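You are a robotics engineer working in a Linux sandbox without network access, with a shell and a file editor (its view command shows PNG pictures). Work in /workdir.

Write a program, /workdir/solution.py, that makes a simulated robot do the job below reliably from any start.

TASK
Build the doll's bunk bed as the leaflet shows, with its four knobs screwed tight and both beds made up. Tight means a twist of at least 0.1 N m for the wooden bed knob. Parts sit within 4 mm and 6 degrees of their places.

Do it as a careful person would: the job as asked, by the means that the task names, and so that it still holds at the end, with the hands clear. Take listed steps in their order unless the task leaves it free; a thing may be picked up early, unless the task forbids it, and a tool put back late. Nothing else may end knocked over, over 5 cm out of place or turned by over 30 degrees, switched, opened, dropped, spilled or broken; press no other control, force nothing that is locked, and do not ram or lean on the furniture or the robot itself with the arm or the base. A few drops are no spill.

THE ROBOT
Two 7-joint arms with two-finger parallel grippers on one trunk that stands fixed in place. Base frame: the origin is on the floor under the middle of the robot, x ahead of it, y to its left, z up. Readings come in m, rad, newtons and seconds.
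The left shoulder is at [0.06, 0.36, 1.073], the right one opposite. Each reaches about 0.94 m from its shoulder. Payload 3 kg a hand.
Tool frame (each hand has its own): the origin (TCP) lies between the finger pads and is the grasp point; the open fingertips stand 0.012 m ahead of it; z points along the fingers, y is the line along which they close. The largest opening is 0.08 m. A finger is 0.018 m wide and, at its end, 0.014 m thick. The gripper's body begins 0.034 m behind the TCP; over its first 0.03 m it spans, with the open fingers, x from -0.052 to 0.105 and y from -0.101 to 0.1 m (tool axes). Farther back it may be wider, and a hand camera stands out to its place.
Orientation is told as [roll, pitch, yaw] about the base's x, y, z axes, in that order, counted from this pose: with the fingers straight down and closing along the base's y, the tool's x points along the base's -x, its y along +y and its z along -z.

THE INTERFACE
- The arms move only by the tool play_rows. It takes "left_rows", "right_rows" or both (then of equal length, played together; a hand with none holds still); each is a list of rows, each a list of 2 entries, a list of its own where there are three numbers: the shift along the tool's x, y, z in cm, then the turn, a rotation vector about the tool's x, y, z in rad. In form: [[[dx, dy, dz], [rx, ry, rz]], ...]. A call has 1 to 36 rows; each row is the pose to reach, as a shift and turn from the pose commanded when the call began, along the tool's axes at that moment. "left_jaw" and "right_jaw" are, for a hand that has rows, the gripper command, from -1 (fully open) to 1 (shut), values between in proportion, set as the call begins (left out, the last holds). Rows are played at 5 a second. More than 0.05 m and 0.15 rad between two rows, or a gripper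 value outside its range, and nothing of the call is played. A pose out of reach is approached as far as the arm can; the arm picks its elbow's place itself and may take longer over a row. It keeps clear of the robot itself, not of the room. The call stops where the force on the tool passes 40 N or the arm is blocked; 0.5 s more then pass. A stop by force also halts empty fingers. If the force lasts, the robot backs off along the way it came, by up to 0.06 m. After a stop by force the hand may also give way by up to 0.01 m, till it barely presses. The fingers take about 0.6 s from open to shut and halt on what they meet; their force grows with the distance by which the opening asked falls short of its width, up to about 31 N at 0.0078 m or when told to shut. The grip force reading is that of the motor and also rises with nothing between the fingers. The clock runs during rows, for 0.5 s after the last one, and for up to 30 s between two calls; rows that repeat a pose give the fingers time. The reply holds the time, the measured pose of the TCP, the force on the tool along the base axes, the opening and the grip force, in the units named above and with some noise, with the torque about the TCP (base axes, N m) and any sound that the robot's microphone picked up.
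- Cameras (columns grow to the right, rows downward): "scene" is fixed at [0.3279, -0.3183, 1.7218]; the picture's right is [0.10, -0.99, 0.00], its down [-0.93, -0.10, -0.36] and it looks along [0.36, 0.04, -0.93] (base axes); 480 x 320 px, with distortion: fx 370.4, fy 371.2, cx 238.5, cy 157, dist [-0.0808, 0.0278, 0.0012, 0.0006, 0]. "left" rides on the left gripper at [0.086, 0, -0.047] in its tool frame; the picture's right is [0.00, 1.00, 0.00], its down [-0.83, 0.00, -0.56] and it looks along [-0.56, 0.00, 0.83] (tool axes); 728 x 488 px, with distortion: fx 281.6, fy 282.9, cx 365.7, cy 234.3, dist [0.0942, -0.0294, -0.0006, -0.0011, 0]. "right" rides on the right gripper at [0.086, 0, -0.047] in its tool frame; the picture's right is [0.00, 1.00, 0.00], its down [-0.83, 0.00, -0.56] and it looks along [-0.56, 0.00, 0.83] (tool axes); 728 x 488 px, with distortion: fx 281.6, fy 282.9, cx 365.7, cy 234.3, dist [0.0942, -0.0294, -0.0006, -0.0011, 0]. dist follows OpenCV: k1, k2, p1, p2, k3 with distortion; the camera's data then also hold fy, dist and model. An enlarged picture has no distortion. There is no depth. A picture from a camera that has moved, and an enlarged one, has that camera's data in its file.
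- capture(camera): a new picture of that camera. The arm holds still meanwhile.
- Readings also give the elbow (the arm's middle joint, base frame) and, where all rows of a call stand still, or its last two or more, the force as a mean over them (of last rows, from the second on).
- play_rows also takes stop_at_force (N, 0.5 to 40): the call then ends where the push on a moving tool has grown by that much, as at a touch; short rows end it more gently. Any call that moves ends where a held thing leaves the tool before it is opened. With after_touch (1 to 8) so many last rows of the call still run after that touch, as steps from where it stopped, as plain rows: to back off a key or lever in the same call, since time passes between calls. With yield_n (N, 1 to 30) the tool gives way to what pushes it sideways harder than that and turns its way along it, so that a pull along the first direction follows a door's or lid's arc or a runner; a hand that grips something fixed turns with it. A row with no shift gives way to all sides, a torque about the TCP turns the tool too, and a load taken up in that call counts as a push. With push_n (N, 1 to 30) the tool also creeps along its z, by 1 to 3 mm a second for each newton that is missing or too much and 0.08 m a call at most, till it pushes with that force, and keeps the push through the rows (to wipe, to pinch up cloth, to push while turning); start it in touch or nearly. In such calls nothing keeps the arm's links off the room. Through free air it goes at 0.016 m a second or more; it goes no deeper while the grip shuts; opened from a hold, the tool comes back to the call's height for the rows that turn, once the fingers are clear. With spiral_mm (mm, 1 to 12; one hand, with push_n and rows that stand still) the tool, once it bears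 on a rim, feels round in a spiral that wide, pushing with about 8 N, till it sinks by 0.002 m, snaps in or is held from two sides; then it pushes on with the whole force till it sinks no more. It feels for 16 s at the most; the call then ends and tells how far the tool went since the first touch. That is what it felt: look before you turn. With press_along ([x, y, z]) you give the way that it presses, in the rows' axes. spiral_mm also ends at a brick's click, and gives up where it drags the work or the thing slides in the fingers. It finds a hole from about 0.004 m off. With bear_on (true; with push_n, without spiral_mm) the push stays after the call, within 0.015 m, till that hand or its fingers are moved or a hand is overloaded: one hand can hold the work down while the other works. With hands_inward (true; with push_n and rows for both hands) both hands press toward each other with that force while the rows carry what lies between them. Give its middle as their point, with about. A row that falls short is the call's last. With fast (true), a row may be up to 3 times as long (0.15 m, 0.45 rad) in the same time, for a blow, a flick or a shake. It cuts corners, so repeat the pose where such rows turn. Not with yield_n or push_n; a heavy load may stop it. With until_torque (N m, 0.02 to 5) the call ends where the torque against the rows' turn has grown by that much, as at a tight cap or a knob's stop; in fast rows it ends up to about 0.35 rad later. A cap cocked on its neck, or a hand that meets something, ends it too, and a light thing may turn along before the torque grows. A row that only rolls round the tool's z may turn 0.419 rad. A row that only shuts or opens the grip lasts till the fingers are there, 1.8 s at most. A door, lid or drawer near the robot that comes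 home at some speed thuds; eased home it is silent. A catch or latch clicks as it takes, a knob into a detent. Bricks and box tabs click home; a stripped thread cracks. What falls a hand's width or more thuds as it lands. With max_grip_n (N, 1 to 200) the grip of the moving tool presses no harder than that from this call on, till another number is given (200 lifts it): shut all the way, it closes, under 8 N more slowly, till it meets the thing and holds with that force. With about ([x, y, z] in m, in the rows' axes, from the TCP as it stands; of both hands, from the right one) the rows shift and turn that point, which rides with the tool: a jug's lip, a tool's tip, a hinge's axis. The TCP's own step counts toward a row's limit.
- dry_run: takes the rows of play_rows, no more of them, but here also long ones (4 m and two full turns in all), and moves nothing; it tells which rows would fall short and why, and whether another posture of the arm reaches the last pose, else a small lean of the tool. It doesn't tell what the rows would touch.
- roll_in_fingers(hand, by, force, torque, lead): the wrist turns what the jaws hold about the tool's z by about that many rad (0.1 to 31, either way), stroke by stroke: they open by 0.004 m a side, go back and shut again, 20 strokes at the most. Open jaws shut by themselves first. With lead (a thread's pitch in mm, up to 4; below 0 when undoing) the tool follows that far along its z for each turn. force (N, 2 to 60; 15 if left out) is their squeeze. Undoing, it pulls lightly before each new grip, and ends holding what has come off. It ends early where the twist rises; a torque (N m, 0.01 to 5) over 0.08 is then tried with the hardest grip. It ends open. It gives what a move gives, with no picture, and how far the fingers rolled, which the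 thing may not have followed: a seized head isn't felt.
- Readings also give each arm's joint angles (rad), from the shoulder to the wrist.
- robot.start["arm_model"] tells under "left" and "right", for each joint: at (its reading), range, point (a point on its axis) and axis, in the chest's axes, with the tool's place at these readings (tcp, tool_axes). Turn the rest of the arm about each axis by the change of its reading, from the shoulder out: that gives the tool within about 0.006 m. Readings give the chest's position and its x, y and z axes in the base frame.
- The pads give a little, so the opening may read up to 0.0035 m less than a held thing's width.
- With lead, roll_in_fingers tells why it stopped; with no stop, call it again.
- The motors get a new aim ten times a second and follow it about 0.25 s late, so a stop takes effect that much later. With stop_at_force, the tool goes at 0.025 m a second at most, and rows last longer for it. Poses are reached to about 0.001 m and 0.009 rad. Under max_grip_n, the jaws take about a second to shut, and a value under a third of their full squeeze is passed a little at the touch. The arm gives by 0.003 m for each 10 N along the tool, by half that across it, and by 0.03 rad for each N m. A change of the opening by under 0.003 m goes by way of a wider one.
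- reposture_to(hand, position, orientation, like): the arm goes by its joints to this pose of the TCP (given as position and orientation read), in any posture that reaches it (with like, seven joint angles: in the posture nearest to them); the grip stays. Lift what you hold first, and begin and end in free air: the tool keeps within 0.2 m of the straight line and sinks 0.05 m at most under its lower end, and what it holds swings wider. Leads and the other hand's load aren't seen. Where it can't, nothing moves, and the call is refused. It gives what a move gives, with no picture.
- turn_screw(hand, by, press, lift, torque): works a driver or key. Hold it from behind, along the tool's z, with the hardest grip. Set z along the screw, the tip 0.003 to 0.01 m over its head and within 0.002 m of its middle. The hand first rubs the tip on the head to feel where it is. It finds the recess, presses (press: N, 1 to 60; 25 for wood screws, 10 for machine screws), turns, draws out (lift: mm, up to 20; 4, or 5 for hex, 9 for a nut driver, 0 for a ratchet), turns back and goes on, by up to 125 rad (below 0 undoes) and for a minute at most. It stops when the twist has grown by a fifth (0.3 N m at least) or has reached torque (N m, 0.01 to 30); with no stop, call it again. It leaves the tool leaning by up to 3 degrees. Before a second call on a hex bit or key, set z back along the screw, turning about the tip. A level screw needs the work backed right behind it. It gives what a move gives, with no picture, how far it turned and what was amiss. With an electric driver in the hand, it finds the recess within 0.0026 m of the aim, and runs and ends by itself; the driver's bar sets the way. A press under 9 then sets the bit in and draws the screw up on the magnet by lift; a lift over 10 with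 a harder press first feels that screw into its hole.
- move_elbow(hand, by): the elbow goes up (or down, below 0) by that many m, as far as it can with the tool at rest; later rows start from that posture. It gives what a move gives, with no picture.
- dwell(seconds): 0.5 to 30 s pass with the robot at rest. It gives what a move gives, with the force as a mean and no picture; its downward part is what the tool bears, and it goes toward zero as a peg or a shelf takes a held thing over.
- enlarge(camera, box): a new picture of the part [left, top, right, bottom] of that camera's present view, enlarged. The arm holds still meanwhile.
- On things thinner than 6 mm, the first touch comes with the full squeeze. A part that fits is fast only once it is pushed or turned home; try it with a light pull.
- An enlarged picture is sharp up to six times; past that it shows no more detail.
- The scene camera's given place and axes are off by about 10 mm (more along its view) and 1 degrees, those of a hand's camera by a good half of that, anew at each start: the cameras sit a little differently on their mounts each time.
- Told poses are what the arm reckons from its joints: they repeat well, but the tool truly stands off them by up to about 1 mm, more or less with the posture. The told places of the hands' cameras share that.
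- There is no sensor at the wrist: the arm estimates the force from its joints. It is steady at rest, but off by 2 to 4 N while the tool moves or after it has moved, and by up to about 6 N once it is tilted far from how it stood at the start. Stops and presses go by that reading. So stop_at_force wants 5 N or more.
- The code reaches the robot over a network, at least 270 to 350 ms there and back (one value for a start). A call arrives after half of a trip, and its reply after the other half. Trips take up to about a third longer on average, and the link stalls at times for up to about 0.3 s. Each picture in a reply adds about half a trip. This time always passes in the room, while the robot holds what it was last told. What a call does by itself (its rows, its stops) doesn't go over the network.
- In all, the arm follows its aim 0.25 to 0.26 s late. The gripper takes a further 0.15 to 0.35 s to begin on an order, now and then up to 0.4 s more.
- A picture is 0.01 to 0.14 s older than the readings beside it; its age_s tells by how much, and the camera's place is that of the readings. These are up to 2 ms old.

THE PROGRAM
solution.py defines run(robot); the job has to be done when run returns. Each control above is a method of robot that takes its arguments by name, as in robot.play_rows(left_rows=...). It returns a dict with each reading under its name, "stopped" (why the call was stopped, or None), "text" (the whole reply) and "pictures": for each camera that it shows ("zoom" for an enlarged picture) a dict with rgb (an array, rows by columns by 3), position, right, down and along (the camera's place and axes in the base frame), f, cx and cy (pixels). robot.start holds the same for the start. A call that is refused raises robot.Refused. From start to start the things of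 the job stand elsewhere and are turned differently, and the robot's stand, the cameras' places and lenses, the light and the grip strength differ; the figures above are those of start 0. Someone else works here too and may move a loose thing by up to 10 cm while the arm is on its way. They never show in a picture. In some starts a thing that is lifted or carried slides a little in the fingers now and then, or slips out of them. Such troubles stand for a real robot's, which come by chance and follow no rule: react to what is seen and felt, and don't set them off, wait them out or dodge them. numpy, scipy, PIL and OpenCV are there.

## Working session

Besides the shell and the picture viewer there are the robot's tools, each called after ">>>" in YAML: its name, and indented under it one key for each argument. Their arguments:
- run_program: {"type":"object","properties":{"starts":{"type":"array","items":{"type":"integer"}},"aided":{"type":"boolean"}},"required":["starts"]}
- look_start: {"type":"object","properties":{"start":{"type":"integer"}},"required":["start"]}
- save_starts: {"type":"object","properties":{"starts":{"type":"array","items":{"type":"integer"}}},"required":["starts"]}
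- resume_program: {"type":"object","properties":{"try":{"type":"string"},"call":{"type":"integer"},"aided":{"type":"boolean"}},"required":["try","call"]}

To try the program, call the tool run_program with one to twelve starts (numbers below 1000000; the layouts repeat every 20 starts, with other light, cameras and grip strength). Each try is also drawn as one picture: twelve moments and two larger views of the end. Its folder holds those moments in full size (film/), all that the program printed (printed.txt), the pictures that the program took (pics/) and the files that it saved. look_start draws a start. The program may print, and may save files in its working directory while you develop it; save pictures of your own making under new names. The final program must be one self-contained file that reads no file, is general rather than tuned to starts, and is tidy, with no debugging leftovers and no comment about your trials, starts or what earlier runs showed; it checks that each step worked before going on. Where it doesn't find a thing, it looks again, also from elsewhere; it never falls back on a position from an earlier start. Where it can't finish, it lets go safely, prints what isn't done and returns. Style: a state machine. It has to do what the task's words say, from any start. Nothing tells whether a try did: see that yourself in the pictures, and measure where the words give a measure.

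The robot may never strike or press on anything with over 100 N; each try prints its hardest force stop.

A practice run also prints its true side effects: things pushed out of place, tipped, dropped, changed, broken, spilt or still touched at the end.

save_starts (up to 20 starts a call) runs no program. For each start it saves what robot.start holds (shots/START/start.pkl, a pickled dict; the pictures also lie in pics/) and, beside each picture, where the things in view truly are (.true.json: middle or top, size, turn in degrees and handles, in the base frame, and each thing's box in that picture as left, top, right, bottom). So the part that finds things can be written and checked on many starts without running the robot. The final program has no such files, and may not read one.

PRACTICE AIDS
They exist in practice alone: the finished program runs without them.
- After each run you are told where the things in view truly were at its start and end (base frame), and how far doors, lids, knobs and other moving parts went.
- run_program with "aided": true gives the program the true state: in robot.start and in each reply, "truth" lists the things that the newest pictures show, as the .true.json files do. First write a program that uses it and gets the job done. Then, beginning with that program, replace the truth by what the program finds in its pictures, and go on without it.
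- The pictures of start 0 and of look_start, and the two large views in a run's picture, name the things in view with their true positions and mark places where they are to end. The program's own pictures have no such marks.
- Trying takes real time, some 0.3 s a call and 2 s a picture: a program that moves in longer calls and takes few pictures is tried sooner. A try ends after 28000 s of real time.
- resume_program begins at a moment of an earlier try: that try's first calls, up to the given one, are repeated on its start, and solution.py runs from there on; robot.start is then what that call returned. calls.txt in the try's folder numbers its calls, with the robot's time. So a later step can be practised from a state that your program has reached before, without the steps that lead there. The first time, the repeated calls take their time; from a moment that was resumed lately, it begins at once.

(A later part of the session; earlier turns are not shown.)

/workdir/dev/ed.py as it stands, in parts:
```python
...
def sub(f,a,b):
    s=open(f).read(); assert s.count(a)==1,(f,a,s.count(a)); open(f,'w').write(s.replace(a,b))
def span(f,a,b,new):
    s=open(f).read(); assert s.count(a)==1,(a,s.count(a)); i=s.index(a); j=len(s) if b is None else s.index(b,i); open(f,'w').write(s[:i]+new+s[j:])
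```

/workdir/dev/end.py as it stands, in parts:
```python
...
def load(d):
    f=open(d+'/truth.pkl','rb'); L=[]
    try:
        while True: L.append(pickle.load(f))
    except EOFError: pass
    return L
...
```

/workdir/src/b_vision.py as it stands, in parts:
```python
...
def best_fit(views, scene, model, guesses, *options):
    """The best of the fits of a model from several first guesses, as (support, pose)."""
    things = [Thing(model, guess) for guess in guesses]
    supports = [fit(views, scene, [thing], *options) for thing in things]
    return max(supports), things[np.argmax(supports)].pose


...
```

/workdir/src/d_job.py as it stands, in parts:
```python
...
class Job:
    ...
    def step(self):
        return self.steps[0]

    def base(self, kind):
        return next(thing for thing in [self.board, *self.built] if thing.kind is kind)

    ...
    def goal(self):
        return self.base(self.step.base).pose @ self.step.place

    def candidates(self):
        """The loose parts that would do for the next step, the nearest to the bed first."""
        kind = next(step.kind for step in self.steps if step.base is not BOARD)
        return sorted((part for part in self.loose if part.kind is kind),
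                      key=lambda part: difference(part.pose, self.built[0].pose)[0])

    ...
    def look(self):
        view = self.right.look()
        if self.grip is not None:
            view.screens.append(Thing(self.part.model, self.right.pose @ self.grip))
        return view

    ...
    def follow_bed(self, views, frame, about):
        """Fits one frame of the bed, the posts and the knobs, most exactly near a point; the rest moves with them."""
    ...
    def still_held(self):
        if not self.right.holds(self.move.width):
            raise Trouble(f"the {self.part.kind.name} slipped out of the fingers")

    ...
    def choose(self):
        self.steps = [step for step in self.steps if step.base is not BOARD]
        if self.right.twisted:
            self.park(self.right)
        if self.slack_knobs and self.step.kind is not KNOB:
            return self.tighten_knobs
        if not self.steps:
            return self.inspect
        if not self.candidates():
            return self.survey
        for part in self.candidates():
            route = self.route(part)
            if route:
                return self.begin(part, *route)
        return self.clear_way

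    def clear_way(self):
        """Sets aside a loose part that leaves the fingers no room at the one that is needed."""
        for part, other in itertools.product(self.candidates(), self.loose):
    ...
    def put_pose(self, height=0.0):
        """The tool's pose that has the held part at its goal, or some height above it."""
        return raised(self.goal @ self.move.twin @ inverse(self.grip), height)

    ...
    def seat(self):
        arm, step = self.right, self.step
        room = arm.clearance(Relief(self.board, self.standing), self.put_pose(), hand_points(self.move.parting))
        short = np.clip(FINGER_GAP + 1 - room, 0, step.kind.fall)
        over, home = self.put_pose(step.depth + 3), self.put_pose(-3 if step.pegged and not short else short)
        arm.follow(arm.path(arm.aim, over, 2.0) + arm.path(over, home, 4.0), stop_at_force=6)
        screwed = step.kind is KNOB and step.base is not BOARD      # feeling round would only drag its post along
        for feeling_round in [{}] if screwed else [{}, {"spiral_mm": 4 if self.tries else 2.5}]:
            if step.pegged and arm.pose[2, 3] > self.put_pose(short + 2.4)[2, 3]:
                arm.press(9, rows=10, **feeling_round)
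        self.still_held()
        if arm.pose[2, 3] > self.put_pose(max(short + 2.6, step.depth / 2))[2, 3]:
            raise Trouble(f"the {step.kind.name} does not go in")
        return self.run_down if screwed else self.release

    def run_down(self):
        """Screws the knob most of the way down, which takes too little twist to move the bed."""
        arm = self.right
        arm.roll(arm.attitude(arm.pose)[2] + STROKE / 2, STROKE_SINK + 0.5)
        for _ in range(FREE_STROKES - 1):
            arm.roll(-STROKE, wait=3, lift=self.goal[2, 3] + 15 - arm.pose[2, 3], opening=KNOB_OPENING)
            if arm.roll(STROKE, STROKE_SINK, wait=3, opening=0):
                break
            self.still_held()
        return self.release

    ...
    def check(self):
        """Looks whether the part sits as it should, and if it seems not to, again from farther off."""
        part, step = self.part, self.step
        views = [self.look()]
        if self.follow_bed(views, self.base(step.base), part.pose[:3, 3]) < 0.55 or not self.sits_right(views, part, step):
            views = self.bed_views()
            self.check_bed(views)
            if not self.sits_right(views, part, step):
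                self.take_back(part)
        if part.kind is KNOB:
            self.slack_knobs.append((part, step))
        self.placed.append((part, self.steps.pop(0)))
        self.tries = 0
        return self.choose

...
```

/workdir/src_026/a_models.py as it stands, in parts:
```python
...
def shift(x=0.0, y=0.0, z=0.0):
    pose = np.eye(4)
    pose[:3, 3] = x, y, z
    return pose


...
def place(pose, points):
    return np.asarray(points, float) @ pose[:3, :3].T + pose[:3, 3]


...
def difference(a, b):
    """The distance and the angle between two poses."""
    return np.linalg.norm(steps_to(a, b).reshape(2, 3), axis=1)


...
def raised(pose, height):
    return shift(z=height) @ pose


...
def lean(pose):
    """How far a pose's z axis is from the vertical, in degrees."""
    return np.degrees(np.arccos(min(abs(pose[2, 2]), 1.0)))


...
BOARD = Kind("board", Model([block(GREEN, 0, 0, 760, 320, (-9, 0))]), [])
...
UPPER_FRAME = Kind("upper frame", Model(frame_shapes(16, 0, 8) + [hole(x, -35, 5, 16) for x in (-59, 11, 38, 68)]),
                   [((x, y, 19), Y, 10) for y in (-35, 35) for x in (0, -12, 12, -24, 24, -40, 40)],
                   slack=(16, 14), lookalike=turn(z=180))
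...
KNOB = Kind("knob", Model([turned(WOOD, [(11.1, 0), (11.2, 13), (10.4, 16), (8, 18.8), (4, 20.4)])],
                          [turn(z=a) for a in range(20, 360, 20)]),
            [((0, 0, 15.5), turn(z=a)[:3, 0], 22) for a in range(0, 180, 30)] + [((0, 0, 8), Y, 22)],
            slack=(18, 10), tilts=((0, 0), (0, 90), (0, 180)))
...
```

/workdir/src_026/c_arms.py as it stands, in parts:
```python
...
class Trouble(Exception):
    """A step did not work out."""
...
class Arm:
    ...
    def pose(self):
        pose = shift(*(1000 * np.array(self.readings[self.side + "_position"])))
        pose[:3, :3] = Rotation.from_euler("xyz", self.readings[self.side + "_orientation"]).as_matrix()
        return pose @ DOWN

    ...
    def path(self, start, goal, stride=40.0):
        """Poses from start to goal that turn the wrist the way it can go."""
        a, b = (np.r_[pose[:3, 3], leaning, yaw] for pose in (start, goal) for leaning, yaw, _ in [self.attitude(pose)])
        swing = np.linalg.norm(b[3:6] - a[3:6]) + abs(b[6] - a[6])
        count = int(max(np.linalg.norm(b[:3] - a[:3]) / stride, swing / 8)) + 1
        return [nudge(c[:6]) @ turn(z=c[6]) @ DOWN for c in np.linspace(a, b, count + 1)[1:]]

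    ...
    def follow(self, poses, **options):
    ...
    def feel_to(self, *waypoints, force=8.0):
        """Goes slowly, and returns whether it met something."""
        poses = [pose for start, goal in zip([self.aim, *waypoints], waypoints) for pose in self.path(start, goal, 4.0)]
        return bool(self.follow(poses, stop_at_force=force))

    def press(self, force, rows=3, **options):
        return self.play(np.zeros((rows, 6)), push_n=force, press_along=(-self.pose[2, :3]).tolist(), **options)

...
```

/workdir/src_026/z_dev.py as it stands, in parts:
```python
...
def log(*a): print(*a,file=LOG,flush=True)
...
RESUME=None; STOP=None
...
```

```bash
cd /workdir && sed -n 310,350p src/d_job.py; cat src/c_arms.py
```

```text
            raise Trouble("the lower frame does not show clearly")
        correction, frame.pose, error = calibrate(sightings, pose)
        if error > 0.6:
            raise Trouble("the views of the lower frame do not agree")
        self.right.correction = correction
        for view in views:
            view.pose = view.told @ correction
        self.board.pose[2, 3] = frame.pose[2, 3]
        fit(views, [], [self.board], ON_A_LEVEL, 6)
        self.built = [frame]
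        self.take_stock(views)
        return self.choose

    def survey(self):
        """Looks over the whole board and round the last part in hand; if the next part does not show, elsewhere."""
        views = self.overview()
        if self.part:
            views += self.views_around(self.part)
        self.take_stock(views)
        for target, yaw in (((-150, 60, 0), 20), ((0, 90, 0), 120), ((150, 60, 0), 160)):
            if self.steps and not self.candidates():
                views.append(self.look_from(target, 330, yaw, 80))
                self.take_stock(views)
        if self.steps and not self.candidates():
            raise Trouble(f"no {self.step.kind.name} is to be seen")
        return self.choose

    # -- states: putting a part in its place

    def route(self, part, without=None):
        relief = Relief(self.board, [thing for thing in self.standing if thing not in (part, without)])
        return plan_route(self.right, relief, part.kind, part.pose, self.goal, upright=part.kind is KNOB)

    def choose(self):
        self.steps = [step for step in self.steps if step.base is not BOARD]
        if self.right.twisted:
            self.park(self.right)
        if self.slack_knobs and self.step.kind is not KNOB:
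            return self.tighten_knobs
        if not self.steps:
            return self.inspect


# ---------------------------------------------------------------- the arms

DOWN = turn(y=180)
CAMERA_AT, CAMERA_PITCH = np.array([86.0, 0, -47]), 34.2
WRIST_RANGE = 150
STROKE = 272
REACH = 708
PITCHES = range(-66, 67, 6)
THREAD_PITCH = 1.0


class Trouble(Exception):
    """A step did not work out."""


def tool_pose(position, yaw, pitch=0.0, roll=0.0):
    """At yaw 0 the camera is on the -x side of the fingers; a pitch above 0 raises that side."""
    return shift(*position) @ turn(z=yaw) @ turn(x=roll) @ turn(y=pitch) @ DOWN


def looking_at(target, distance, yaw, slope):
    """The tool pose whose camera looks at target from a distance, heading yaw and down by slope."""
    pose = tool_pose((0, 0, 0), yaw, slope - 90 + CAMERA_PITCH)
    camera = place(turn(z=yaw) @ turn(y=slope), (-distance, 0, 0)) + target
    return shift(*(camera - place(pose, CAMERA_AT))) @ pose


class Arm:
    def __init__(self, robot, side, readings):
        self.robot, self.side, self.readings = robot, side, readings
        first_joint = readings["arm_model"][side]["point"][0]
        self.shoulder = 1000 * (np.array(readings["chest position"]) + first_joint @ np.array(readings["chest axes"]))
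        self.outward = 1 if side == "left" else -1
        self.usual_posture = readings[side + "_joint angles"]
        self.correction, self.gains = np.eye(4), 1.0
        self.aim = self.pose        # the pose that the arm was last told, from which its rows count

    @property
    def pose(self):
        pose = shift(*(1000 * np.array(self.readings[self.side + "_position"])))
        pose[:3, :3] = Rotation.from_euler("xyz", self.readings[self.side + "_orientation"]).as_matrix()
        return pose @ DOWN

    @property
    def opening(self):
        return 1000 * self.readings[self.side + "_gripper_width"]

    @property
    def twisted(self):
        """Whether the upper arm has wound itself far round; so it reaches less far and knows its pose less well."""
        return abs(self.readings[self.side + "_joint angles"][2] - self.usual_posture[2]) > 1.35

    def holds(self, width):
        return self.opening > width - 3.5 and self.readings[self.side + "_finger_force"] > 1.5

    def call(self, control, **arguments):
        try:
            reply = getattr(self.robot, control)(**arguments)
        except self.robot.Refused as refusal:
            raise Trouble(f"{control} was refused: {refusal}") from refusal
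        if self.side + "_position" in reply:
            self.readings.update(reply)
        return reply

    # -- where the tool can go

    def attitude(self, pose):
        """The tool's lean as a level rotation vector, its yaw, and the wrist's turn from the middle of its range."""
        axis = np.cross(-Z, pose[:3, 2])
        leaning = unit(axis) * np.degrees(np.arctan2(np.linalg.norm(axis), -pose[2, 2]))
        middle = heading(pose[:3, 3] - self.shoulder) - 45 * self.outward
        wrist = (heading(-(turn(*-leaning) @ pose)[:3, 0]) - middle + 180) % 360 - 180
        return leaning, middle + wrist, wrist

    def upright(self, position, wrist):
        """The pose with the fingers straight down and the wrist at a given turn."""
        return tool_pose(position, heading(position - self.shoulder) - 45 * self.outward + wrist)

    def reaches(self, pose):
        flange = place(pose, (0, 0, -207)) - self.shoulder
        along = flange @ pose[:3, 2]
        stretch = np.hypot(np.sqrt(flange @ flange - along ** 2) - 88, along)
        return 230 < stretch < REACH and abs(self.attitude(pose)[2]) <= WRIST_RANGE + 1

    def clearance(self, relief, pose, points, wide=False):
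        """How far the wrist and these points of the tool are above the relief."""
        towards = heading(place(inverse(pose), self.shoulder))
        return relief.gap(pose, np.vstack([points, place(turn(z=towards), WRIST_POINTS)]), wide)

    def path(self, start, goal, stride=40.0):
        """Poses from start to goal that turn the wrist the way it can go."""
        a, b = (np.r_[pose[:3, 3], leaning, yaw] for pose in (start, goal) for leaning, yaw, _ in [self.attitude(pose)])
        swing = np.linalg.norm(b[3:6] - a[3:6]) + abs(b[6] - a[6])
        count = int(max(np.linalg.norm(b[:3] - a[:3]) / stride, swing / 8)) + 1
        return [nudge(c[:6]) @ turn(z=c[6]) @ DOWN for c in np.linspace(a, b, count + 1)[1:]]

    # -- moving

    def play(self, rows, opening=None, **options):
        """Plays rows of shifts (mm) and turns (degrees) in the tool's axes; returns why they stopped, if they did."""
        options[self.side + "_rows"] = [[[v / 10 for v in row[:3]], np.radians(row[3:]).tolist()]
                                        for row in np.array(rows, float).tolist()]
        if opening is not None:
            options[self.side + "_jaw"] = float(np.clip(1 - opening / 40, -1, 1))
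        aim = self.aim @ nudge(rows[-1])
        stopped = self.call("play_rows", **options)["stopped"]
        miss = steps_to(aim, self.pose)     # a small one is the arm's own scatter, which says little about its aim
        self.aim = aim @ nudge(miss if stopped or "push_n" in options else miss * np.clip(np.abs(miss) / 3, 0.2, 1))
        return stopped

    def follow(self, poses, **options):
        while poses:
            rows = []
            for pose in poses[:36]:
                rows.append(steps_to(self.aim, pose))
                if np.linalg.norm(rows[-1][3:]) > 150:
                    break
            stopped = self.play(rows, **options)
            if stopped:
                return stopped
            poses = poses[len(rows):]
            if poses:
                poses = self.path(self.aim, poses[0]) + poses[1:]
        return None

    def move(self, *waypoints, stride=40.0, **options):
        """Goes through free air."""
        poses, start = [], self.aim
        for goal in waypoints:
            if max(difference(start, goal)) > 1 or goal is waypoints[-1]:
                poses += poses[-1:] + self.path(start, goal, stride)
                start = goal
        stopped = self.follow(poses, **options)
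        if not stopped and max(difference(self.pose, waypoints[-1])) > 3:
            stopped = self.follow(self.path(self.aim, waypoints[-1], stride))
        distance, angle = difference(self.pose, waypoints[-1])
        if stopped or distance > 5 or angle > 4:
            raise Trouble(f"the {self.side} hand did not arrive: {stopped or 'it fell short'}")

    def feel_to(self, *waypoints, force=8.0):
        """Goes slowly, and returns whether it met something."""
        poses = [pose for start, goal in zip([self.aim, *waypoints], waypoints) for pose in self.path(start, goal, 4.0)]
        return bool(self.follow(poses, stop_at_force=force))

    def press(self, force, rows=3, **options):
        return self.play(np.zeros((rows, 6)), push_n=force, press_along=(-self.pose[2, :3]).tolist(), **options)

    def set_fingers(self, opening, **options):
        self.play(np.zeros((1, 6)), opening, **options)

    def roll(self, angle, sink=0.0, stride=23.5, wait=0, lift=0.0, **options):
        """Waits some rows for the fingers, then lifts, and rolls about the tool's z (clockwise from above)."""
        shares = np.linspace(0, 1, int(abs(angle) / stride) + 2)[0 if lift else 1:]
        rows = np.outer(shares, (0, 0, sink, 0, 0, angle)) - (0, 0, lift, 0, 0, 0)
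        return self.play(np.vstack([np.zeros((wait, 6)), rows]), **options)

    def untwist(self):
        self.call("reposture_to", hand=self.side, like=self.usual_posture,
                  **{name: self.readings[f"{self.side}_{name}"] for name in ("position", "orientation")})
        self.aim = self.pose

    def test_twist(self, torque, squeeze):
        """Turns what the fingers hold on a little and lets go; returns whether it stood against this torque."""
        reply = self.call("roll_in_fingers", hand=self.side, by=1.0, force=squeeze, torque=torque)
        self.aim = self.pose
        return "rose to the torque" in (reply["stopped"] or "")

    # -- looking

    def look(self):
        return self.view(self.call("capture", camera=self.side)["pictures"][self.side])

    def zoom(self, wide, points):
        """An enlarged picture of the part of a wide one where these points lie."""
        pixels = wide.raw_pixels(points).clip(0, wide.size)
        size = np.clip((np.ptp(pixels, axis=0) / wide.size).max() * 1.1, 1 / 5, 0.8) * wide.size
        corner = ((pixels.min(0) + pixels.max(0) - size) / 2).clip(0, wide.size - size)
        box = [int(v) for v in (*corner, *(corner + size))]
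        return self.view(self.call("enlarge", camera=self.side, box=box)["pictures"]["zoom"])

    def view(self, picture):
        view = View(picture, self.correction, self.gains, [Thing(Model(finger_shapes(self.opening)), self.pose)])
        self.gains = view.gains
        return view


class Relief:
    """The heights of things above the board, cell by cell; the leaflet leans behind its far edge."""

    HALF = np.array([700, 500])

    def __init__(self, board, things):
        self.frame = inverse(board.pose)
        y, x = np.indices(2 * self.HALF[::-1], np.float32) - self.HALF[::-1, None, None].astype(np.float32)
        self.heights = np.clip(2 * (y - 172), -9, np.where(np.abs(x) < 255, 260, -9)).astype(np.float32)
        solids = [place(self.frame @ thing.pose, shape.corners) for thing in [board, *things]
                  for shape in thing.model.shapes]
        leaflet = self.heights.copy()
        for corners in sorted(solids, key=lambda c: c[:, 2].max()):
            rim = cv2.convexHull(np.round(corners[:, :2] + self.HALF).astype(np.int32))
            cv2.fillConvexPoly(self.heights, rim, float(corners[:, 2].max()))
        self.wide = np.maximum(cv2.dilate(self.heights - np.maximum(leaflet, 0), np.ones((25, 25))), leaflet)

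    def gap(self, pose, points, wide=False):
        """How far points at a pose are above what is under them, or with wide, under and near them."""
        local = place(self.frame @ pose, points)
        x, y = (np.round(local[:, :2]).astype(int) + self.HALF).clip(0, 2 * self.HALF - 1).T
        return (local[:, 2] - (self.wide if wide else self.heights)[y, x]).min()

    def free_places(self, count):
        """The places on the board that have the most room about them."""
        room = cv2.distanceTransform((self.heights < 1).astype(np.uint8), cv2.DIST_L2, 3)
        y, x = np.indices(room.shape) - self.HALF[::-1, None, None]
        room = np.minimum(room, 2 * np.minimum(BOARD_HALF[0] - np.abs(x), BOARD_HALF[1] - np.abs(y)))
        for _ in range(count):
            i = np.unravel_index(room.argmax(), room.shape)
            yield inverse(self.frame) @ shift(x[i], y[i])
            room[np.hypot(x - x[i], y - y[i]) < 70] = 0

    def set_downs(self, kind):
        """The poses in which a part could lie on the board by itself."""
        for spot, rest, angle in itertools.product(self.free_places(5), kind.rests, range(0, 360, 45)):
            pose = spot @ turn(z=angle) @ rest
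            on_board = np.abs(place(self.frame @ pose, kind.model.corners)[:, :2]) < BOARD_HALF + 5
            if on_board.all() and self.gap(pose, kind.model.points, wide=True) > -1:
                yield pose


# ---------------------------------------------------------------- planning how to take a part

BACK_OFF = shift(z=-12)
FINGER_GAP = 1.5


@dataclass
class Move:
    """How a part gets from where it is to a goal in one grip."""
    hold: np.ndarray        # the tool's pose in the part's frame
    skew: np.ndarray        # how the tool stands off that before the closing fingers have turned the part
    point: np.ndarray       # the point of the part that lies between the pads
    width: float
    twin: np.ndarray        # the one of its like orientations that it ends in
    opening: float = 0      # with which the fingers go round it ...
    parting: float = 0      # ... and leave it


def moves_in_reach(arm, kind, start, goal, upright, rolls):
    """The grips that the arm reaches at both ends of a move, the least awkward first.

    The hand rolls by one of the rolls, or with None, as far as the part does.
    """
    ends = [(twin, goal @ twin, difference(start, goal @ twin)[1]) for twin in kind.model.twins]
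    options = []
    for rank, (point, axis, width) in enumerate(kind.grips):
        for closing, pitch in itertools.product(np.outer((1, -1), start[:3, :3] @ axis), [0] if upright else PITCHES):
            slant = np.degrees(np.arcsin(np.clip(closing[2], -1, 1)))
            if abs(slant) > 46:
                break
            square = tool_pose(place(start, point), heading(closing) - 90, pitch, slant)
            hold, pick_wrist = inverse(start) @ square, arm.attitude(square)[2]
            for twin, end, swing in ends:
                put = end @ hold
                if put[2, 2] > -0.38 or upright and lean(put) > 3:
                    continue
                put_wrist = arm.attitude(put)[2]
                cost = (pitch ** 2 + lean(put) ** 2) / 300 + 0.2 * rank + (pick_wrist / 130) ** 4
                if upright:
                    cost += abs(put_wrist - STROKE / 2) / 5 + abs(pick_wrist - put_wrist) / 100
                else:
                    cost += (put_wrist / 130) ** 4 + swing / 30
                for roll in rolls:
                    pick = square if roll is None else tool_pose(square[:3, 3], heading(closing) - 90, pitch, roll)
                    move = Move(hold, inverse(square) @ pick, np.array(point, float), width, twin)
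                    options.append((cost + (0 if roll is None else abs(roll - slant) / 5), pick, put, move))
    for _, pick, put, move in sorted(options, key=lambda option: option[0]):
        if all(map(arm.reaches, (pick, put, raised(pick, 70), raised(put, 50)))):
            yield move


def comes_free(model, pose, hold, points):
    """Whether the open hand can draw back from a part and then rise, without touching it."""
    back = model.cast(place(hold, points), np.tile(-hold[:3, 2], (len(points), 1)), 0.7)[0]
    up = model.cast(place(hold @ BACK_OFF, points), np.tile(pose[2, :3], (len(points), 1)), 0.7)[0]
    return back.min() > -BACK_OFF[2, 3] and np.isinf(up).all()


def plan_move(arm, relief, kind, start, goal=None, upright=False):
    """The best move for which the hand has room, if need be with the fingers less wide open or askew; or None.

    Without a goal, it is only about taking the part.
    """
    for slack, rolls in ((kind.slack, [None]), ((6, 5), [None]), (kind.slack, [0, -15, 15])):
        for move in moves_in_reach(arm, kind, start, start if goal is None else goal, upright, rolls):
            move.opening, move.parting = move.width + np.array(slack)
            ends = [(start, move.skew, hand_points(move.opening), FINGER_GAP)]
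            if goal is not None:
                ends.append((goal @ move.twin, np.eye(4), hand_points(move.parting), FINGER_GAP - kind.fall))
            for pose, skew, points, gap in ends:
                lift = max(0, gap - arm.clearance(relief, pose @ move.hold @ skew, points))
                move.hold = shift(*(lift * pose[2, :3])) @ move.hold
            x, _, z = place(inverse(move.hold), move.point)
            if max(abs(x), abs(z)) < kind.play and all(
                    arm.clearance(relief, pose @ move.hold @ skew @ back, points) > gap - 0.5
                    and comes_free(kind.model, pose, move.hold @ skew, points)
                    for pose, skew, points, gap in ends for back in (np.eye(4), BACK_OFF)):
                return move
    return None


def plan_set_down(arm, relief, kind, start, aside):
    """A move to a pose on the board, and where it ends: a squat part may be let go leaning, to settle by itself."""
    squat = np.ptp(place(aside, kind.model.corners)[:, 2]) < 1.2 * np.ptp(kind.model.corners, axis=0).min()
    middle = place(aside, kind.model.middle)[:2]
    for tip in [(0, 0)] + [(0, 25), (0, -25), (25, 0)] * int(squat and kind.model.radius < 30):
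        end = shift(*middle, inverse(relief.frame)[2, 3]) @ kind.model.resting(shift(*-aside[:3, 3]) @ aside @ turn(*tip))
        move = plan_move(arm, relief, kind, start, end)
        if move:
            return move, end
    return None


def plan_route(arm, relief, kind, start, goal, upright):
    """The first move on the way to a goal, and where it ends: at the goal, or on the board for a new grip."""
    move = plan_move(arm, relief, kind, start, goal, upright)
    if move:
        return move, goal
    if not plan_move(arm, relief, kind, start):
        return None
    asides, nearer = list(relief.set_downs(kind)), []
    for stage in range(3):
        targets, nearer = nearer[::len(nearer) // 6 + 1], []
        for aside in asides:
            if (any(plan_set_down(arm, relief, kind, aside, target) for target in targets) if stage
                    else plan_move(arm, relief, kind, aside, goal, upright)):
                first = plan_set_down(arm, relief, kind, start, aside)
                if first:
                    return first
                nearer.append(aside)
    return None
```

```bash
cd /workdir && cat src/z_dev.py; cat build.sh; cat dev/ed.py; cat dev/k1.py; cat dev/x6.py; cat dev/x5.py
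```

```text
# ======================================================== development only
import pickle, time, os, sys, traceback
np.set_printoptions(precision=1, suppress=True, linewidth=220)
KINDS={k.name:k for k in (BOARD,LOWER_FRAME,UPPER_FRAME,MATTRESS,BLUE_PILLOW,PURPLE_PILLOW,POST,KNOB,LADDER,GUARD_RAIL)}
rotation_vector=lambda p: steps_to(np.eye(4),p)[3:]
BP=shift(647,-222.5,729)@turn(z=-45)
def rel(p,base=None):
    q=inverse(BP if base is None else base)@p; return np.r_[q[:3,3],rotation_vector(q)]
LOG=open('log.txt','w'); TRUTH=open('truth.pkl','wb'); DEV={'n':0,'job':None,'pic':0,'fit':0,'truth':None}
def log(*a): print(*a,file=LOG,flush=True)
def pack(t): 
    if t is None: return None
    name=t.kind.name if t.kind else next(('H',k.name) for k in KINDS.values() if k.holder is t.model)
    return (name,t.pose)
def pstep(s): return LEAFLET.index(s) if s in LEAFLET else (s.kind.name,s.place)
def ustep(s): return LEAFLET[s] if isinstance(s,int) else Step(KINDS[s[0]],BOARD,s[1])
def dump(job,state):
    things=[job.board]+job.standing+([job.part] if job.part and job.part not in job.standing else [])
    ix=lambda t: None if t is None else things.index(t)
    d=dict(state=state,things=[pack(t) for t in things],holder=[ix(t.holder) if t else None for t in things],holders=[ix(t) for t in job.holders],loose=[ix(t) for t in job.loose],built=[ix(t) for t in job.built],
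       part=ix(job.part),steps=[pstep(s) for s in job.steps],slack=[(ix(k),pstep(s)) for k,s in job.slack_knobs],placed=[(ix(k),pstep(s)) for k,s in job.placed],grip=job.grip,move=None if job.move is None else dict(job.move.__dict__),
       corr=job.right.correction,gains=job.right.gains,readings={k:v for k,v in job.right.readings.items() if k not in('pictures','truth')},tries=job.tries,n=DEV['n'],extra={k:v for k,v in job.__dict__.items() if isinstance(v,(int,float,bool,str))})
    return d
def restore(job,d):
    T=[Thing(KINDS[n[1]].holder,p) if isinstance(n,tuple) else Thing(KINDS[n].model,p,KINDS[n]) for n,p in d['things']]
    for t,h in zip(T,d['holder']): t.holder=None if h is None else T[h]
    job.board=T[0]; job.holders,job.loose,job.built=([T[i] for i in d[k]] for k in('holders','loose','built'))
    job.part=None if d['part'] is None else T[d['part']]; job.steps=[ustep(s) for s in d['steps']]; job.slack_knobs=[(T[k],ustep(s)) for k,s in d['slack']]
    job.placed=[(T[k],ustep(s)) for k,s in d.get('placed',[])]
    job.grip=d['grip']; job.move=None if d['move'] is None else Move(**{'skew':np.eye(4),**d['move']}); job.right.correction=d['corr']; job.right.gains=d['gains']; job.__dict__.update(d['extra']); DEV['n']=d['n']
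_call=Arm.call
def call(self,control,**a):
    DEV['n']+=1
    try: r=_call(self,control,**a)
    except Trouble as e: log('   REFUSED',e); raise
    tr=''
    if 'truth' in r:
        T=DEV['truth']=r['truth']; T=T['things'] if isinstance(T,dict) else T; job=DEV['job']
        pickle.dump((DEV['n'],r.get('t'),T),TRUTH); TRUTH.flush()
        if job.grip is not None and self is job.right and control=='capture':
            c=place(self.pose@job.grip,job.part.model.middle); sz=np.ptp(job.part.model.corners,axis=0).max()
            C=[x for x in T if 'centre' in x and abs(1000*max(x['size'])-sz)<4]
            if C:
                x=min(C,key=lambda x:np.linalg.norm(1000*np.array(x['centre'])-c))
                log('      TRUE held',x['name'],'off in tool',(1000*np.array(x['centre'])-c)@self.pose[:3,:3],'tilt',x.get('tilt'),'yaw',x.get('yaw'))
        if job.slack_knobs and job.steps[0].kind is not KNOB:
            def near(name):
                C=[x for x in T if name in x['name'] and 'centre' in x]
                return min(C,key=lambda x:np.linalg.norm(1000*np.array(x['centre'][:2])-self.pose[:2,3]))['yaw'] if C else np.nan
            tr='post/knob %.0f/%.0f fr %.0f'%(near('post')-near('upper'),(near('knob')-near('upper')+180)%360-180,near('upper'))
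    if control not in('capture','enlarge'):
        ex=[l[:150] for l in r['text'].split('\n') if not l.startswith(('stops so far','left_','right_','chest','t:','right joints','left joints','stopped')) and l.strip()]
        rows=a.get(self.side+'_rows',[])
        log(f"   #{DEV['n']} t={r.get('t')} {self.side[0]} {control if control!='play_rows' else len(rows)}",{k:(round(v,2) if isinstance(v,float) else v) for k,v in a.items() if not k.endswith('rows') and k!='press_along'},rel(self.pose)[:3],'wr',round(self.attitude(self.pose)[2]),'q7',r[self.side+'_joint angles'][6],'w',round(self.opening,1),'g',r[self.side+'_finger_force'],'F',r[self.side+'_ft_force'],'Tz',r[self.side+'_torque'][2],tr,(r['stopped'] or '')[:130],ex or '')
    return r
Arm.call=call
_view=Arm.view
def view(self,picture):
    v=_view(self,picture); v.n=DEV['n']; v.raw=picture; v.tool=self.pose; v.opening=self.opening
    pickle.dump(dict(pic={**picture,'rgb':cv2.imencode('.png',picture['rgb'])[1]},tool=self.pose,opening=self.opening,truth=DEV['truth']),open(f'v{v.n:03d}.pkl','wb'))
    return v
Arm.view=view
def mark(v,scene,things):
    im=getattr(v,'drawn',None)
    if im is None: im=v.drawn=np.ascontiguousarray(v.rgb.clip(0,255).astype(np.uint8))
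    o=outline(v,scene+[x for x in things if x not in scene],things)
    if len(o[0]):
        off,tr,den=match_edges(v,*o,0.4)
        for p,d,w,x in zip(v.project(o[0])[0],off,tr,den):
            cv2.circle(im,tuple(np.round(p*16).astype(int)),12,(0,255,0) if w>0.2 and abs(d)<1.5 else (255,0,0) if x else (255,255,0),-1,cv2.LINE_AA,4)
    cv2.imwrite(f'v{v.n:03d}.jpg',im[::-1,::-1,::-1])
_fit=fit
def fit(views,scene,things,*a,**k):
    p0=things[0].pose; s=_fit(views,scene,things,*a,**k)
    if things[0].kind:
        who=sys._getframe(1).f_code.co_name; t=things[0]; job=DEV['job']
        log(f'      fit {who} {t.kind.name} v{[v.n for v in views]} sup {s:.2f}',rel(t.pose),'moved',rel(t.pose,p0))
        if len(views)<3:
            for v in views: mark(v,scene,things)
    return s
_fh=Job.follow_held
def follow_held(self,views):
    g=self.grip; s=_fh(self,views); c=self.part.model.middle
    log(f'      held {self.part.kind.name} v{[v.n for v in views]} sup {s:.2f}',rel(self.part.pose),'slid',place(self.grip,c)-place(g,c),rotation_vector(self.grip@inverse(g)))
    v=views[0]; scr=v.screens.pop(); mark(v,self.scene,[self.part]); v.screens.append(scr); return s
Job.follow_held=follow_held
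_bm=best_match
def best_match(views,scene,model,plan,*a,**k):
    r=_bm(views,scene,model,plan,*a,**k)
    log('      match',next((x.name for x in KINDS.values() if x.model is model),'composite'),round(r[0],2),round(r[1],2),rel(r[2])); return r
_fl=find_lying
def find_lying(views,scene,kind,plan):
    p=_fl(views,scene,kind,plan); log('      lying',kind.name,None if p is None else rel(p)); return p
_cal=calibrate
def calibrate(*a):
    r=_cal(*a); log('      calibrate',rel(r[0],np.eye(4)),rel(r[1]),round(r[2],2)); return r
RESUME=None; STOP=None
def run(robot):
    start=robot.start
    class R:
        Refused=robot.Refused
        def __getattr__(s,k): return getattr(robot,k)
    r=R(); d=None
    if RESUME and start.get('t',1)>0:
        d=pickle.load(open(RESUME,'rb')); r.start={**d['readings'],**{k:v for k,v in start.items() if k!='pictures'},'pictures':{}}
    job=DEV['job']=Job(r)
    if d: restore(job,d)
    for name in 'find_board calibrate_camera survey choose approach grasp carry align seat run_down release check tighten_knobs recover give_up finish inspect clear_way'.split():
        if not hasattr(job,name): continue
        def wrap(f,name):
            def g():
                log(f"== {name} after call {DEV['n']} step {job.steps[0].kind.name if job.steps else None}/{len(job.steps)} cpu {time.process_time():.0f}")
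                if job.built: pickle.dump(dump(job,name),open(f"s{DEV['n']:03d}_{name}.pkl",'wb'))
                if STOP and STOP(job,name): return None
                try: return f()
                except Trouble as e: log('TROUBLE',e); raise
            g.__name__=name; return g
        setattr(job,name,wrap(getattr(job,name),name))
    if d: job.find_board_,job.find_board=job.find_board,getattr(job,d['state'])
    try: job.run()
    except Exception: log(traceback.format_exc()); raise
    print('t',job.right.readings['t'],'calls',DEV['n'],'cpu',round(time.process_time()))
#!/bin/bash
# ./build.sh final | ./build.sh dev 'extra python'
cd /workdir
cat src/[a-y]_*.py > solution.py
if [ "$1" = dev ]; then cat src/z_dev.py >> solution.py; echo "$2" >> solution.py; fi
python -c "import solution"
A,B,C,D,Z='/workdir/src/a_models.py','/workdir/src/b_vision.py','/workdir/src/c_arms.py','/workdir/src/d_job.py','/workdir/src/z_dev.py'
def sub(f,a,b):
    s=open(f).read(); assert s.count(a)==1,(f,a,s.count(a)); open(f,'w').write(s.replace(a,b))
def span(f,a,b,new):
    s=open(f).read(); assert s.count(a)==1,(a,s.count(a)); i=s.index(a); j=len(s) if b is None else s.index(b,i); open(f,'w').write(s[:i]+new+s[j:])
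exec(open('/workdir/dev/t.py').read())
PULL=6
def rise(job,v):
    frame=job.base(UPPER_FRAME); corner=job.goal[:3,3]; others=[t for t in job.scene if t is not frame]; out=[]
    for g in (frame.pose,raised(frame.pose,PULL)):
        s,p=best_fit([v],others,frame.model,[g],(0.5,0.5,1,3,3,0.5),2.5,shift(*corner))
        out.append('%.2f rise %.1f tilt %.1f'%(s,place(p,job.step.place[:3,3])[2]-corner[2],lean(p)))
    return ' | '.join(out)
if __name__=='__main__':
  job=loadjob('026_start79','217_recover')
  print(job.follow_bed([loadview('027_start79',218,job)],job.base(UPPER_FRAME),job.goal[:3,3]))
  for n in (218,221,223,226): print(n,rise(job,loadview('027_start79',n,job)))
  for f in sorted(glob.glob('/workdir/runs/026_*/s*_seat.pkl'))+sorted(glob.glob('/workdir/runs/025_start6[4-8]/s*_seat.pkl')):
    run=f.split('/')[-2]; n=os.path.basename(f)[1:4]; job=loadjob(run,n+'_seat')
    if job.step.kind is KNOB and job.step.base is not BOARD and os.path.exists(f'/workdir/runs/{run}/v{n}.pkl'): print(run[-2:],n,rise(job,loadview(run,int(n),job)))
def tell(job,label):
    v=job.look(); T=DEV['truth']; T=T['things'] if isinstance(T,dict) else T; arm=job.right; out=[]
    for name in ('upper','post','knob'):
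        C=[x for x in T if name in x['name'] and 'centre' in x]
        if C:
            x=min(C,key=lambda x:np.linalg.norm(1000*np.array(x['centre'][:2])-arm.pose[:2,3])); out.append((name,round(1000*x['centre'][2]-729,1),x.get('tilt')))
    print(label,'v',v.n,'tool',rel(arm.pose)[2].round(1),out,arm.readings['right_ft_force'])
def recover(self):
    arm=self.right; tell(self,'start'); home=arm.pose
    arm.move(raised(home,6),stride=2); tell(self,'lifted 6')
    arm.feel_to(raised(home,-1),force=6); tell(self,'back')
    arm.roll(-14,-1.5,stride=5); arm.move(raised(arm.pose,5),stride=2); tell(self,'back 14, lifted')
    arm.feel_to(raised(arm.pose,-8),force=6); tell(self,'back')
    arm.roll(-20,-1.5,stride=5); arm.move(raised(arm.pose,5),stride=2); tell(self,'back 34, lifted')
    arm.feel_to(raised(arm.pose,-8),force=6); tell(self,'back')
    arm.roll(-30,-1.5,stride=5); arm.play([(0,0,-2,0,0,0),(0,0,-5,0,0,0)]); tell(self,'back 64, lifted')
Job.recover=recover
STOP=lambda job,name: job.right.readings["t"]>TLIM
_init=Job.__init__
def init(self,robot):
    _init(self,robot); x=float(robot.start['pictures']['scene']['position'][0]) if robot.start['pictures'] else 0
    rng=DEV['rng']=np.random.default_rng(int(abs(x)*1e5)+SEED)
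    DEV['off']={id(LEAFLET[int(rng.integers(7,11))]):(rng.uniform(0,360),rng.uniform(2.3,3.3))}; DEV['tw']=True
Job.__init__=init
_seat=Job.seat
def seat(self):
    o=DEV['off'].pop(id(self.step),None)
    if o: log('OFFSET',np.round(o,1)); self.move_bed(shift(*place(turn(z=o[0]),(o[1],0,0))))
    return _seat(self)
Job.seat=seat
_ch=Job.choose
def choose(self):
    if self.steps and self.step.kind is BLUE_PILLOW and DEV.pop('tw',None):
        self.park(self.right); q=self.right.readings['right_joint angles']; self.right.untwist(); log('UNTWIST',q,self.right.readings['right_joint angles'])
    return _ch(self)
Job.choose=choose
```

```bash
cd /workdir && cat > /tmp/e.py <<'EOF'
exec(open('/workdir/dev/ed.py').read())
span(D,"        screwed = step.kind is KNOB and step.base is not BOARD","    def run_down(self):",'''        if step.kind is KNOB and step.base is not BOARD:
            return self.catch_thread
        for feeling_round in ({}, {"spiral_mm": 4 if self.tries else 2.5}):
            if step.pegged and arm.pose[2, 3] > self.put_pose(short + 2.4)[2, 3]:
                arm.press(9, rows=10, **feeling_round)
        self.still_held()
        if arm.pose[2, 3] > self.put_pose(max(short + 2.6, step.depth / 2))[2, 3]:
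            raise Trouble(f"the {step.kind.name} does not go in")
        return self.release

    def catch_thread(self):
        """Makes sure that the knob is on its thread: it sits low enough, or the bed's corner follows a short pull."""
        arm, frame = self.right, self.base(UPPER_FRAME)
        if arm.pose[2, 3] > self.put_pose(2.3)[2, 3]:
            arm.press(9, rows=10)
        self.still_held()
        if arm.pose[2, 3] > self.put_pose(2.3)[2, 3]:
            self.follow_bed([self.look()], frame, self.goal[:3, 3])
            seated, corner = arm.pose, self.goal[:3, 3]
            arm.follow(arm.path(arm.aim, raised(seated, 6), 2.0))
            _, pulled = best_fit([self.look()], [thing for thing in self.scene if thing is not frame], frame.model,
                                 [frame.pose, raised(frame.pose, 6)], (0.5, 0.5, 1, 3, 3, 0.5), 2.5, shift(*corner))
            if place(pulled, self.step.place[:3, 3])[2] < corner[2] + 3:
                raise Trouble("the knob does not take on its thread")
            arm.feel_to(seated, force=6)
        return self.run_down

''')
sub(D,'''        if part.kind is KNOB:
            self.slack_knobs.append((part, step))
        self.placed.append((part, self.steps.pop(0)))
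''','''        return self.tick_off(part)

    def tick_off(self, part):
        if part.kind is KNOB:
            self.slack_knobs.append((part, self.step))
        self.placed.append((part, self.steps.pop(0)))
''')
sub(D,'''        for part in self.candidates():
            route = self.route(part)
''','''        for part in self.candidates():
            if part.kind is KNOB and difference(part.pose, self.goal)[0] < 6 and part.pose[2, 2] > 0.99:
                self.loose.remove(part)     # it is on its thread, and would lift the bed with it
                self.built.append(part)
                return self.tick_off(part)
        for part in self.candidates():
            route = self.route(part)
''')
sub(Z,"seat run_down","seat catch_thread run_down")
EOF
python /tmp/e.py; grep -n "KNOB" src/a_models.py; grep -n "def difference" -A5 src/a_models.py; grep -n "def best_fit" -A14 src/b_vision.py; ls runs/026_start79/s2* runs/026_start82/s1[89]* runs/026_start85/s1[67]* runs/026_start86/s21*; ./lg.sh 026_start79 205 222 200
```

```text
276:KNOB = Kind("knob", Model([turned(WOOD, [(11.1, 0), (11.2, 13), (10.4, 16), (8, 18.8), (4, 20.4)])],
306:    *[Step(KNOB, UPPER_FRAME, shift(x, y, 20), 4, True) for x, y in sorted(CORNERS)],
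59:def difference(a, b):
60-    """The distance and the angle between two poses."""
61-    return np.linalg.norm(steps_to(a, b).reshape(2, 3), axis=1)
62-
63-
64-def heading(vector):
243:def best_fit(views, scene, model, guesses, *options):
244-    """The best of the fits of a model from several first guesses, as (support, pose)."""
245-    things = [Thing(model, guess) for guess in guesses]
246-    supports = [fit(views, scene, [thing], *options) for thing in things]
247-    return max(supports), things[np.argmax(supports)].pose
248-
249-
250-def colours_on(views, scene, thing, points):
251-    """The colours that points of a thing show in those views in which they are not hidden, and the colours due."""
252-    scene = [thing] + [other for other in scene if other is not thing]
253-    points, shown, due = place(thing.pose, points), [], []
254-    for view in views:
255-        pixels = view.project(points)[0]
256-        distance, owner, colour = view.first_hits(pixels, scene)
257-        seen = view.holds(pixels) & (owner == 0) & (distance > np.linalg.norm(points - view.pose[:3, 3], axis=1) - 1.5)
runs/026_start79/s203_release.pkl
runs/026_start79/s205_check.pkl
runs/026_start79/s206_approach.pkl
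runs/026_start79/s206_choose.pkl
runs/026_start79/s209_grasp.pkl
runs/026_start79/s213_carry.pkl
runs/026_start79/s214_align.pkl
runs/026_start79/s215_seat.pkl
runs/026_start79/s217_recover.pkl
runs/026_start79/s226_recover.pkl
runs/026_start79/s233_recover.pkl
runs/026_start79/s240_recover.pkl
runs/026_start79/s247_recover.pkl
runs/026_start79/s254_recover.pkl
runs/026_start79/s261_recover.pkl
runs/026_start79/s268_recover.pkl
runs/026_start79/s275_give_up.pkl
runs/026_start82/s181_check.pkl
runs/026_start82/s182_approach.pkl
runs/026_start82/s182_choose.pkl
runs/026_start82/s185_grasp.pkl
runs/026_start82/s189_carry.pkl
runs/026_start82/s190_align.pkl
runs/026_start82/s191_seat.pkl
runs/026_start82/s193_recover.pkl
runs/026_start85/s163_approach.pkl
runs/026_start85/s163_choose.pkl
runs/026_start85/s165_grasp.pkl
runs/026_start85/s169_carry.pkl
runs/026_start85/s170_align.pkl
runs/026_start85/s171_seat.pkl
runs/026_start85/s173_recover.pkl
runs/026_start86/s212_grasp.pkl
runs/026_start86/s216_carry.pkl
runs/026_start86/s217_align.pkl
runs/026_start86/s218_seat.pkl
 #205 t=470.6 r 5 {} [-87.6 -7.3 193. ] wr -136 w 31.7 g 0.0 F [0.6, -1.6, 0.2] Tz -0.16 
== check 205 step knob/8
 bed upper frame v[206] sup 0.94 [ 0.9 31. 115.4 0. 0. -0.7] moved [ 0.1 0. -0.2 0. 0. -0.9]
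 fit sits_right knob v[206] sup 0.95 [-88.2 -6.2 133.8 0. 0. 39.3] moved [ 0.1 -0.4 0.8 0. 0. 0. ]
== choose 206 step knob/7
== approach 206 step knob/7
 #207 t=476.3 r 19 {jaw: 0.0} [156.1 34.4 183.3] wr 31 w 39.7 g 0.0 F [-1.4, -1.8, 0.5] Tz 0.0 
 #208 t=479.1 r 9 {jaw: 0.0} [219.5 45.4 60.3] wr 73 w 39.7 g 0.2 F [0.2, -1.1, 0.1] Tz -0.03 
 part knob v[209] sup 0.95 [219.6 45.6 0.6 0. 0. 13.8] moved [-0.2 -0.1 -0. 0. 0. -0.2]
== grasp 209 step knob/7
 #210 t=480.7 r 1 {} [220. 45.2 50.4] wr 73 w 39.7 g 0.2 F [0.2, -1.1, 1.6] Tz -0.08 
 #211 t=483.6 r 10 {stop_at_force: 8.0} [219.6 45.7 15.4] wr 73 w 39.7 g 0.2 F [0.7, -1.0, 0.3] Tz -0.07 
 #212 t=485.0 r 1 {max_grip_n: 200, jaw: 1.0} [219.6 45.7 15.6] wr 73 w 21.1 g 29.8 F [0.6, -1.1, 0.1] Tz -0.09 
 #213 t=486.5 r 3 {} [219.1 45.8 45.3] wr 73 w 21.1 g 29.5 F [0.3, -1.3, -1.2] Tz -0.16 
== carry 213 step knob/7
 #214 t=491.0 r 18 {} [-87.7 71.1 163. ] wr 136 w 21.0 g 29.9 F [0.4, -0.9, -0.3] Tz 0.0 
== align 214 step knob/7
 TRUE held wooden bed knob off in tool [-0.6 0.6 0.2] tilt 0 yaw 62.0
 held knob v[215] sup 0.83 [-87.6 70.8 148.4 -0.1 0.2 99. ] slid [-0.2 0.2 -0.3] [-0. 0. 0.]
 bed upper frame v[215] sup 0.92 [ 1.9 30.4 115.3 0. 0. -0.4] moved [ 1.1 -0.5 -0.4 0. 0. 0.3]
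== seat 215 step knob/7
 #216 t=494.1 r 6 {stop_at_force: 6} [-87.1 70.1 152.9] wr 136 w 21.0 g 29.9 F [0.4, -1.3, 0.2] Tz -0.04 stopped in row 6 (right hand): the force on the tool changed by as much as was asked; the comma
 #217 t=497.0 r 10 {push_n: 9} [-87. 70.5 152.7] wr 136 w 21.0 g 29.7 F [-0.5, -1.5, 8.6] Tz -0.07 
TROUBLE the knob does not go in
== recover 217 step knob/7
 #218 t=498.9 r 5 {} [-86.8 69.8 174.7] wr 136 w 21.0 g 30.0 F [0.9, -1.5, 0.1] Tz -0.11 
 #219 t=499.9 r 1 {} [-86.9 69.5 178.6] wr 136 w 21.0 g 30.1 F [-0.2, -1.4, -0.5] Tz -0.04 
 #220 t=505.0 r 21 {} [-222.6 -8.6 296.9] wr -27 w 21.0 g 29.9 F [-0.7, -2.0, -1.4] Tz -0.16 
 #221 t=506.6 r 4 {} [-229.7 -12.2 302.8] wr -35 w 21.0 g 29.7 F [0.2, -0.4, -0.7] Tz -0.16 
 TRUE held wooden bed knob off in tool [ 0.4 -0.4 0.6] tilt 16 yaw -96.0
```

```bash
cd /workdir && cat > dev/x7.py <<'EOF'
FILES=['/workdir/runs/'+f+'_seat.pkl' for f in ('026_start79/s215','026_start82/s191','026_start85/s171','026_start86/s218')]
_run=run
def run(robot):
    global RESUME
    t=robot.start['t']; RESUME=min(FILES,key=lambda f:abs(pickle.load(open(f,'rb'))['readings']['t']-t)); print(RESUME)
    _run(robot)
STOP=lambda job,name: name=='choose'
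_bf=best_fit
def best_fit(views,scene,model,guesses,*o):
    r=_bf(views,scene,model,guesses,*o); job=DEV['job']
    if model is UPPER_FRAME.model:
        log('PULL',round(r[0],2),round(place(r[1],job.step.place[:3,3])[2]-job.goal[2,3],1),round(lean(r[1]),1))
        T=DEV['truth']; T=T['things'] if isinstance(T,dict) else T
        log('PULL truth',[(x['name'],round(1000*x['centre'][2]-729,1),x.get('tilt')) for x in T if 'upper' in x['name'] and 'centre' in x])
    return r
EOF
./build.sh dev "$(cat dev/x7.py)"
```

```text
(no output)
```

>>> resume_program:
  try: "026_start79"
  call: 215
  aided: true

```text
start 79: the program ran to its end; ended at 625 s after 67 calls; force stops 1, the hardest at 40 N; side effects: none; picture: runs/028_start79/film.png
truly, at the start (base frame, m): upper bunk frame middle [0.898, -0.34, 0.737], turned -45.0 degrees; bed post middle [0.488, 0.099, 0.788], turned -45.0 degrees; bed post middle [0.53, 0.056, 0.788], turned -45.0 degrees; bed post middle [0.573, 0.014, 0.788], turned -45.0 degrees; bed post middle [0.615, -0.028, 0.788], turned -45.0 degrees; doll mattress middle [0.795, -0.393, 0.74], turned -45.0 degrees; blue doll pillow middle [0.885, -0.482, 0.737], turned -45.0 degrees; doll mattress middle [0.728, -0.46, 0.74], turned -45.0 degrees; purple doll pillow middle [0.818, -0.55, 0.737], turned -45.0 degrees; guard rail middle [0.467, -0.156, 0.749], turned -45.0 degrees; bunk ladder middle [0.368, -0.064, 0.798], turned -45.0 degrees; wooden bed knob middle [0.438, 0.049, 0.739], turned -45.0 degrees; wooden bed knob middle [0.481, 0.007, 0.739], turned -45.0 degrees; wooden bed knob middle [0.523, -0.035, 0.739], turned -45.0 degrees; wooden bed knob middle [0.566, -0.078, 0.739], turned -45.0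 degrees; lower bunk frame middle [0.668, -0.202, 0.749], turned -45.0 degrees
truly, at the end (base frame, m): upper bunk frame middle [0.526, -0.15, 0.782], turned 87.0 degrees; bed post middle [0.565, -0.245, 0.784], turned 84.0 degrees; bed post middle [0.62, -0.287, 0.736], turned 50.0 degrees; bed post middle [0.495, -0.255, 0.777], turned 128.0 degrees; bed post middle [0.672, -0.238, 0.779], turned -66.0 degrees; doll mattress middle [0.651, -0.179, 0.761], turned -46.0 degrees; blue doll pillow middle [0.612, -0.14, 0.78], turned -46.0 degrees; doll mattress middle [0.728, -0.46, 0.74], turned -45.0 degrees; purple doll pillow middle [0.818, -0.55, 0.737], turned -45.0 degrees; guard rail middle [0.467, -0.156, 0.749], turned -45.0 degrees; bunk ladder middle [0.368, -0.064, 0.798], turned -45.0 degrees; wooden bed knob middle [0.438, 0.049, 0.739], turned -45.0 degrees; wooden bed knob middle [0.481, 0.007, 0.739], turned -45.0 degrees; wooden bed knob middle [0.557, -0.224, 0.84], turned -55.0 degrees; wooden bed knob middle [0.48, -0.22, 0.83], turned -129.0 degrees
/workdir/runs/026_start79/s215_seat.pkl
catch_thread: the knob does not take on its thread
recover: the bed is not to be seen
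recover: the bed is not to be seen
recover: the bed is not to be seen
recover: the bed is not to be seen
recover: the bed is not to be seen
recover: the bed is not to be seen
recover: the bed is not to be seen
recover: the bed is not to be seen
Not done: knob, knob, knob, mattress, purple pillow, ladder, guard rail, tightening a knob
t 625.1 calls 282 cpu 42
```

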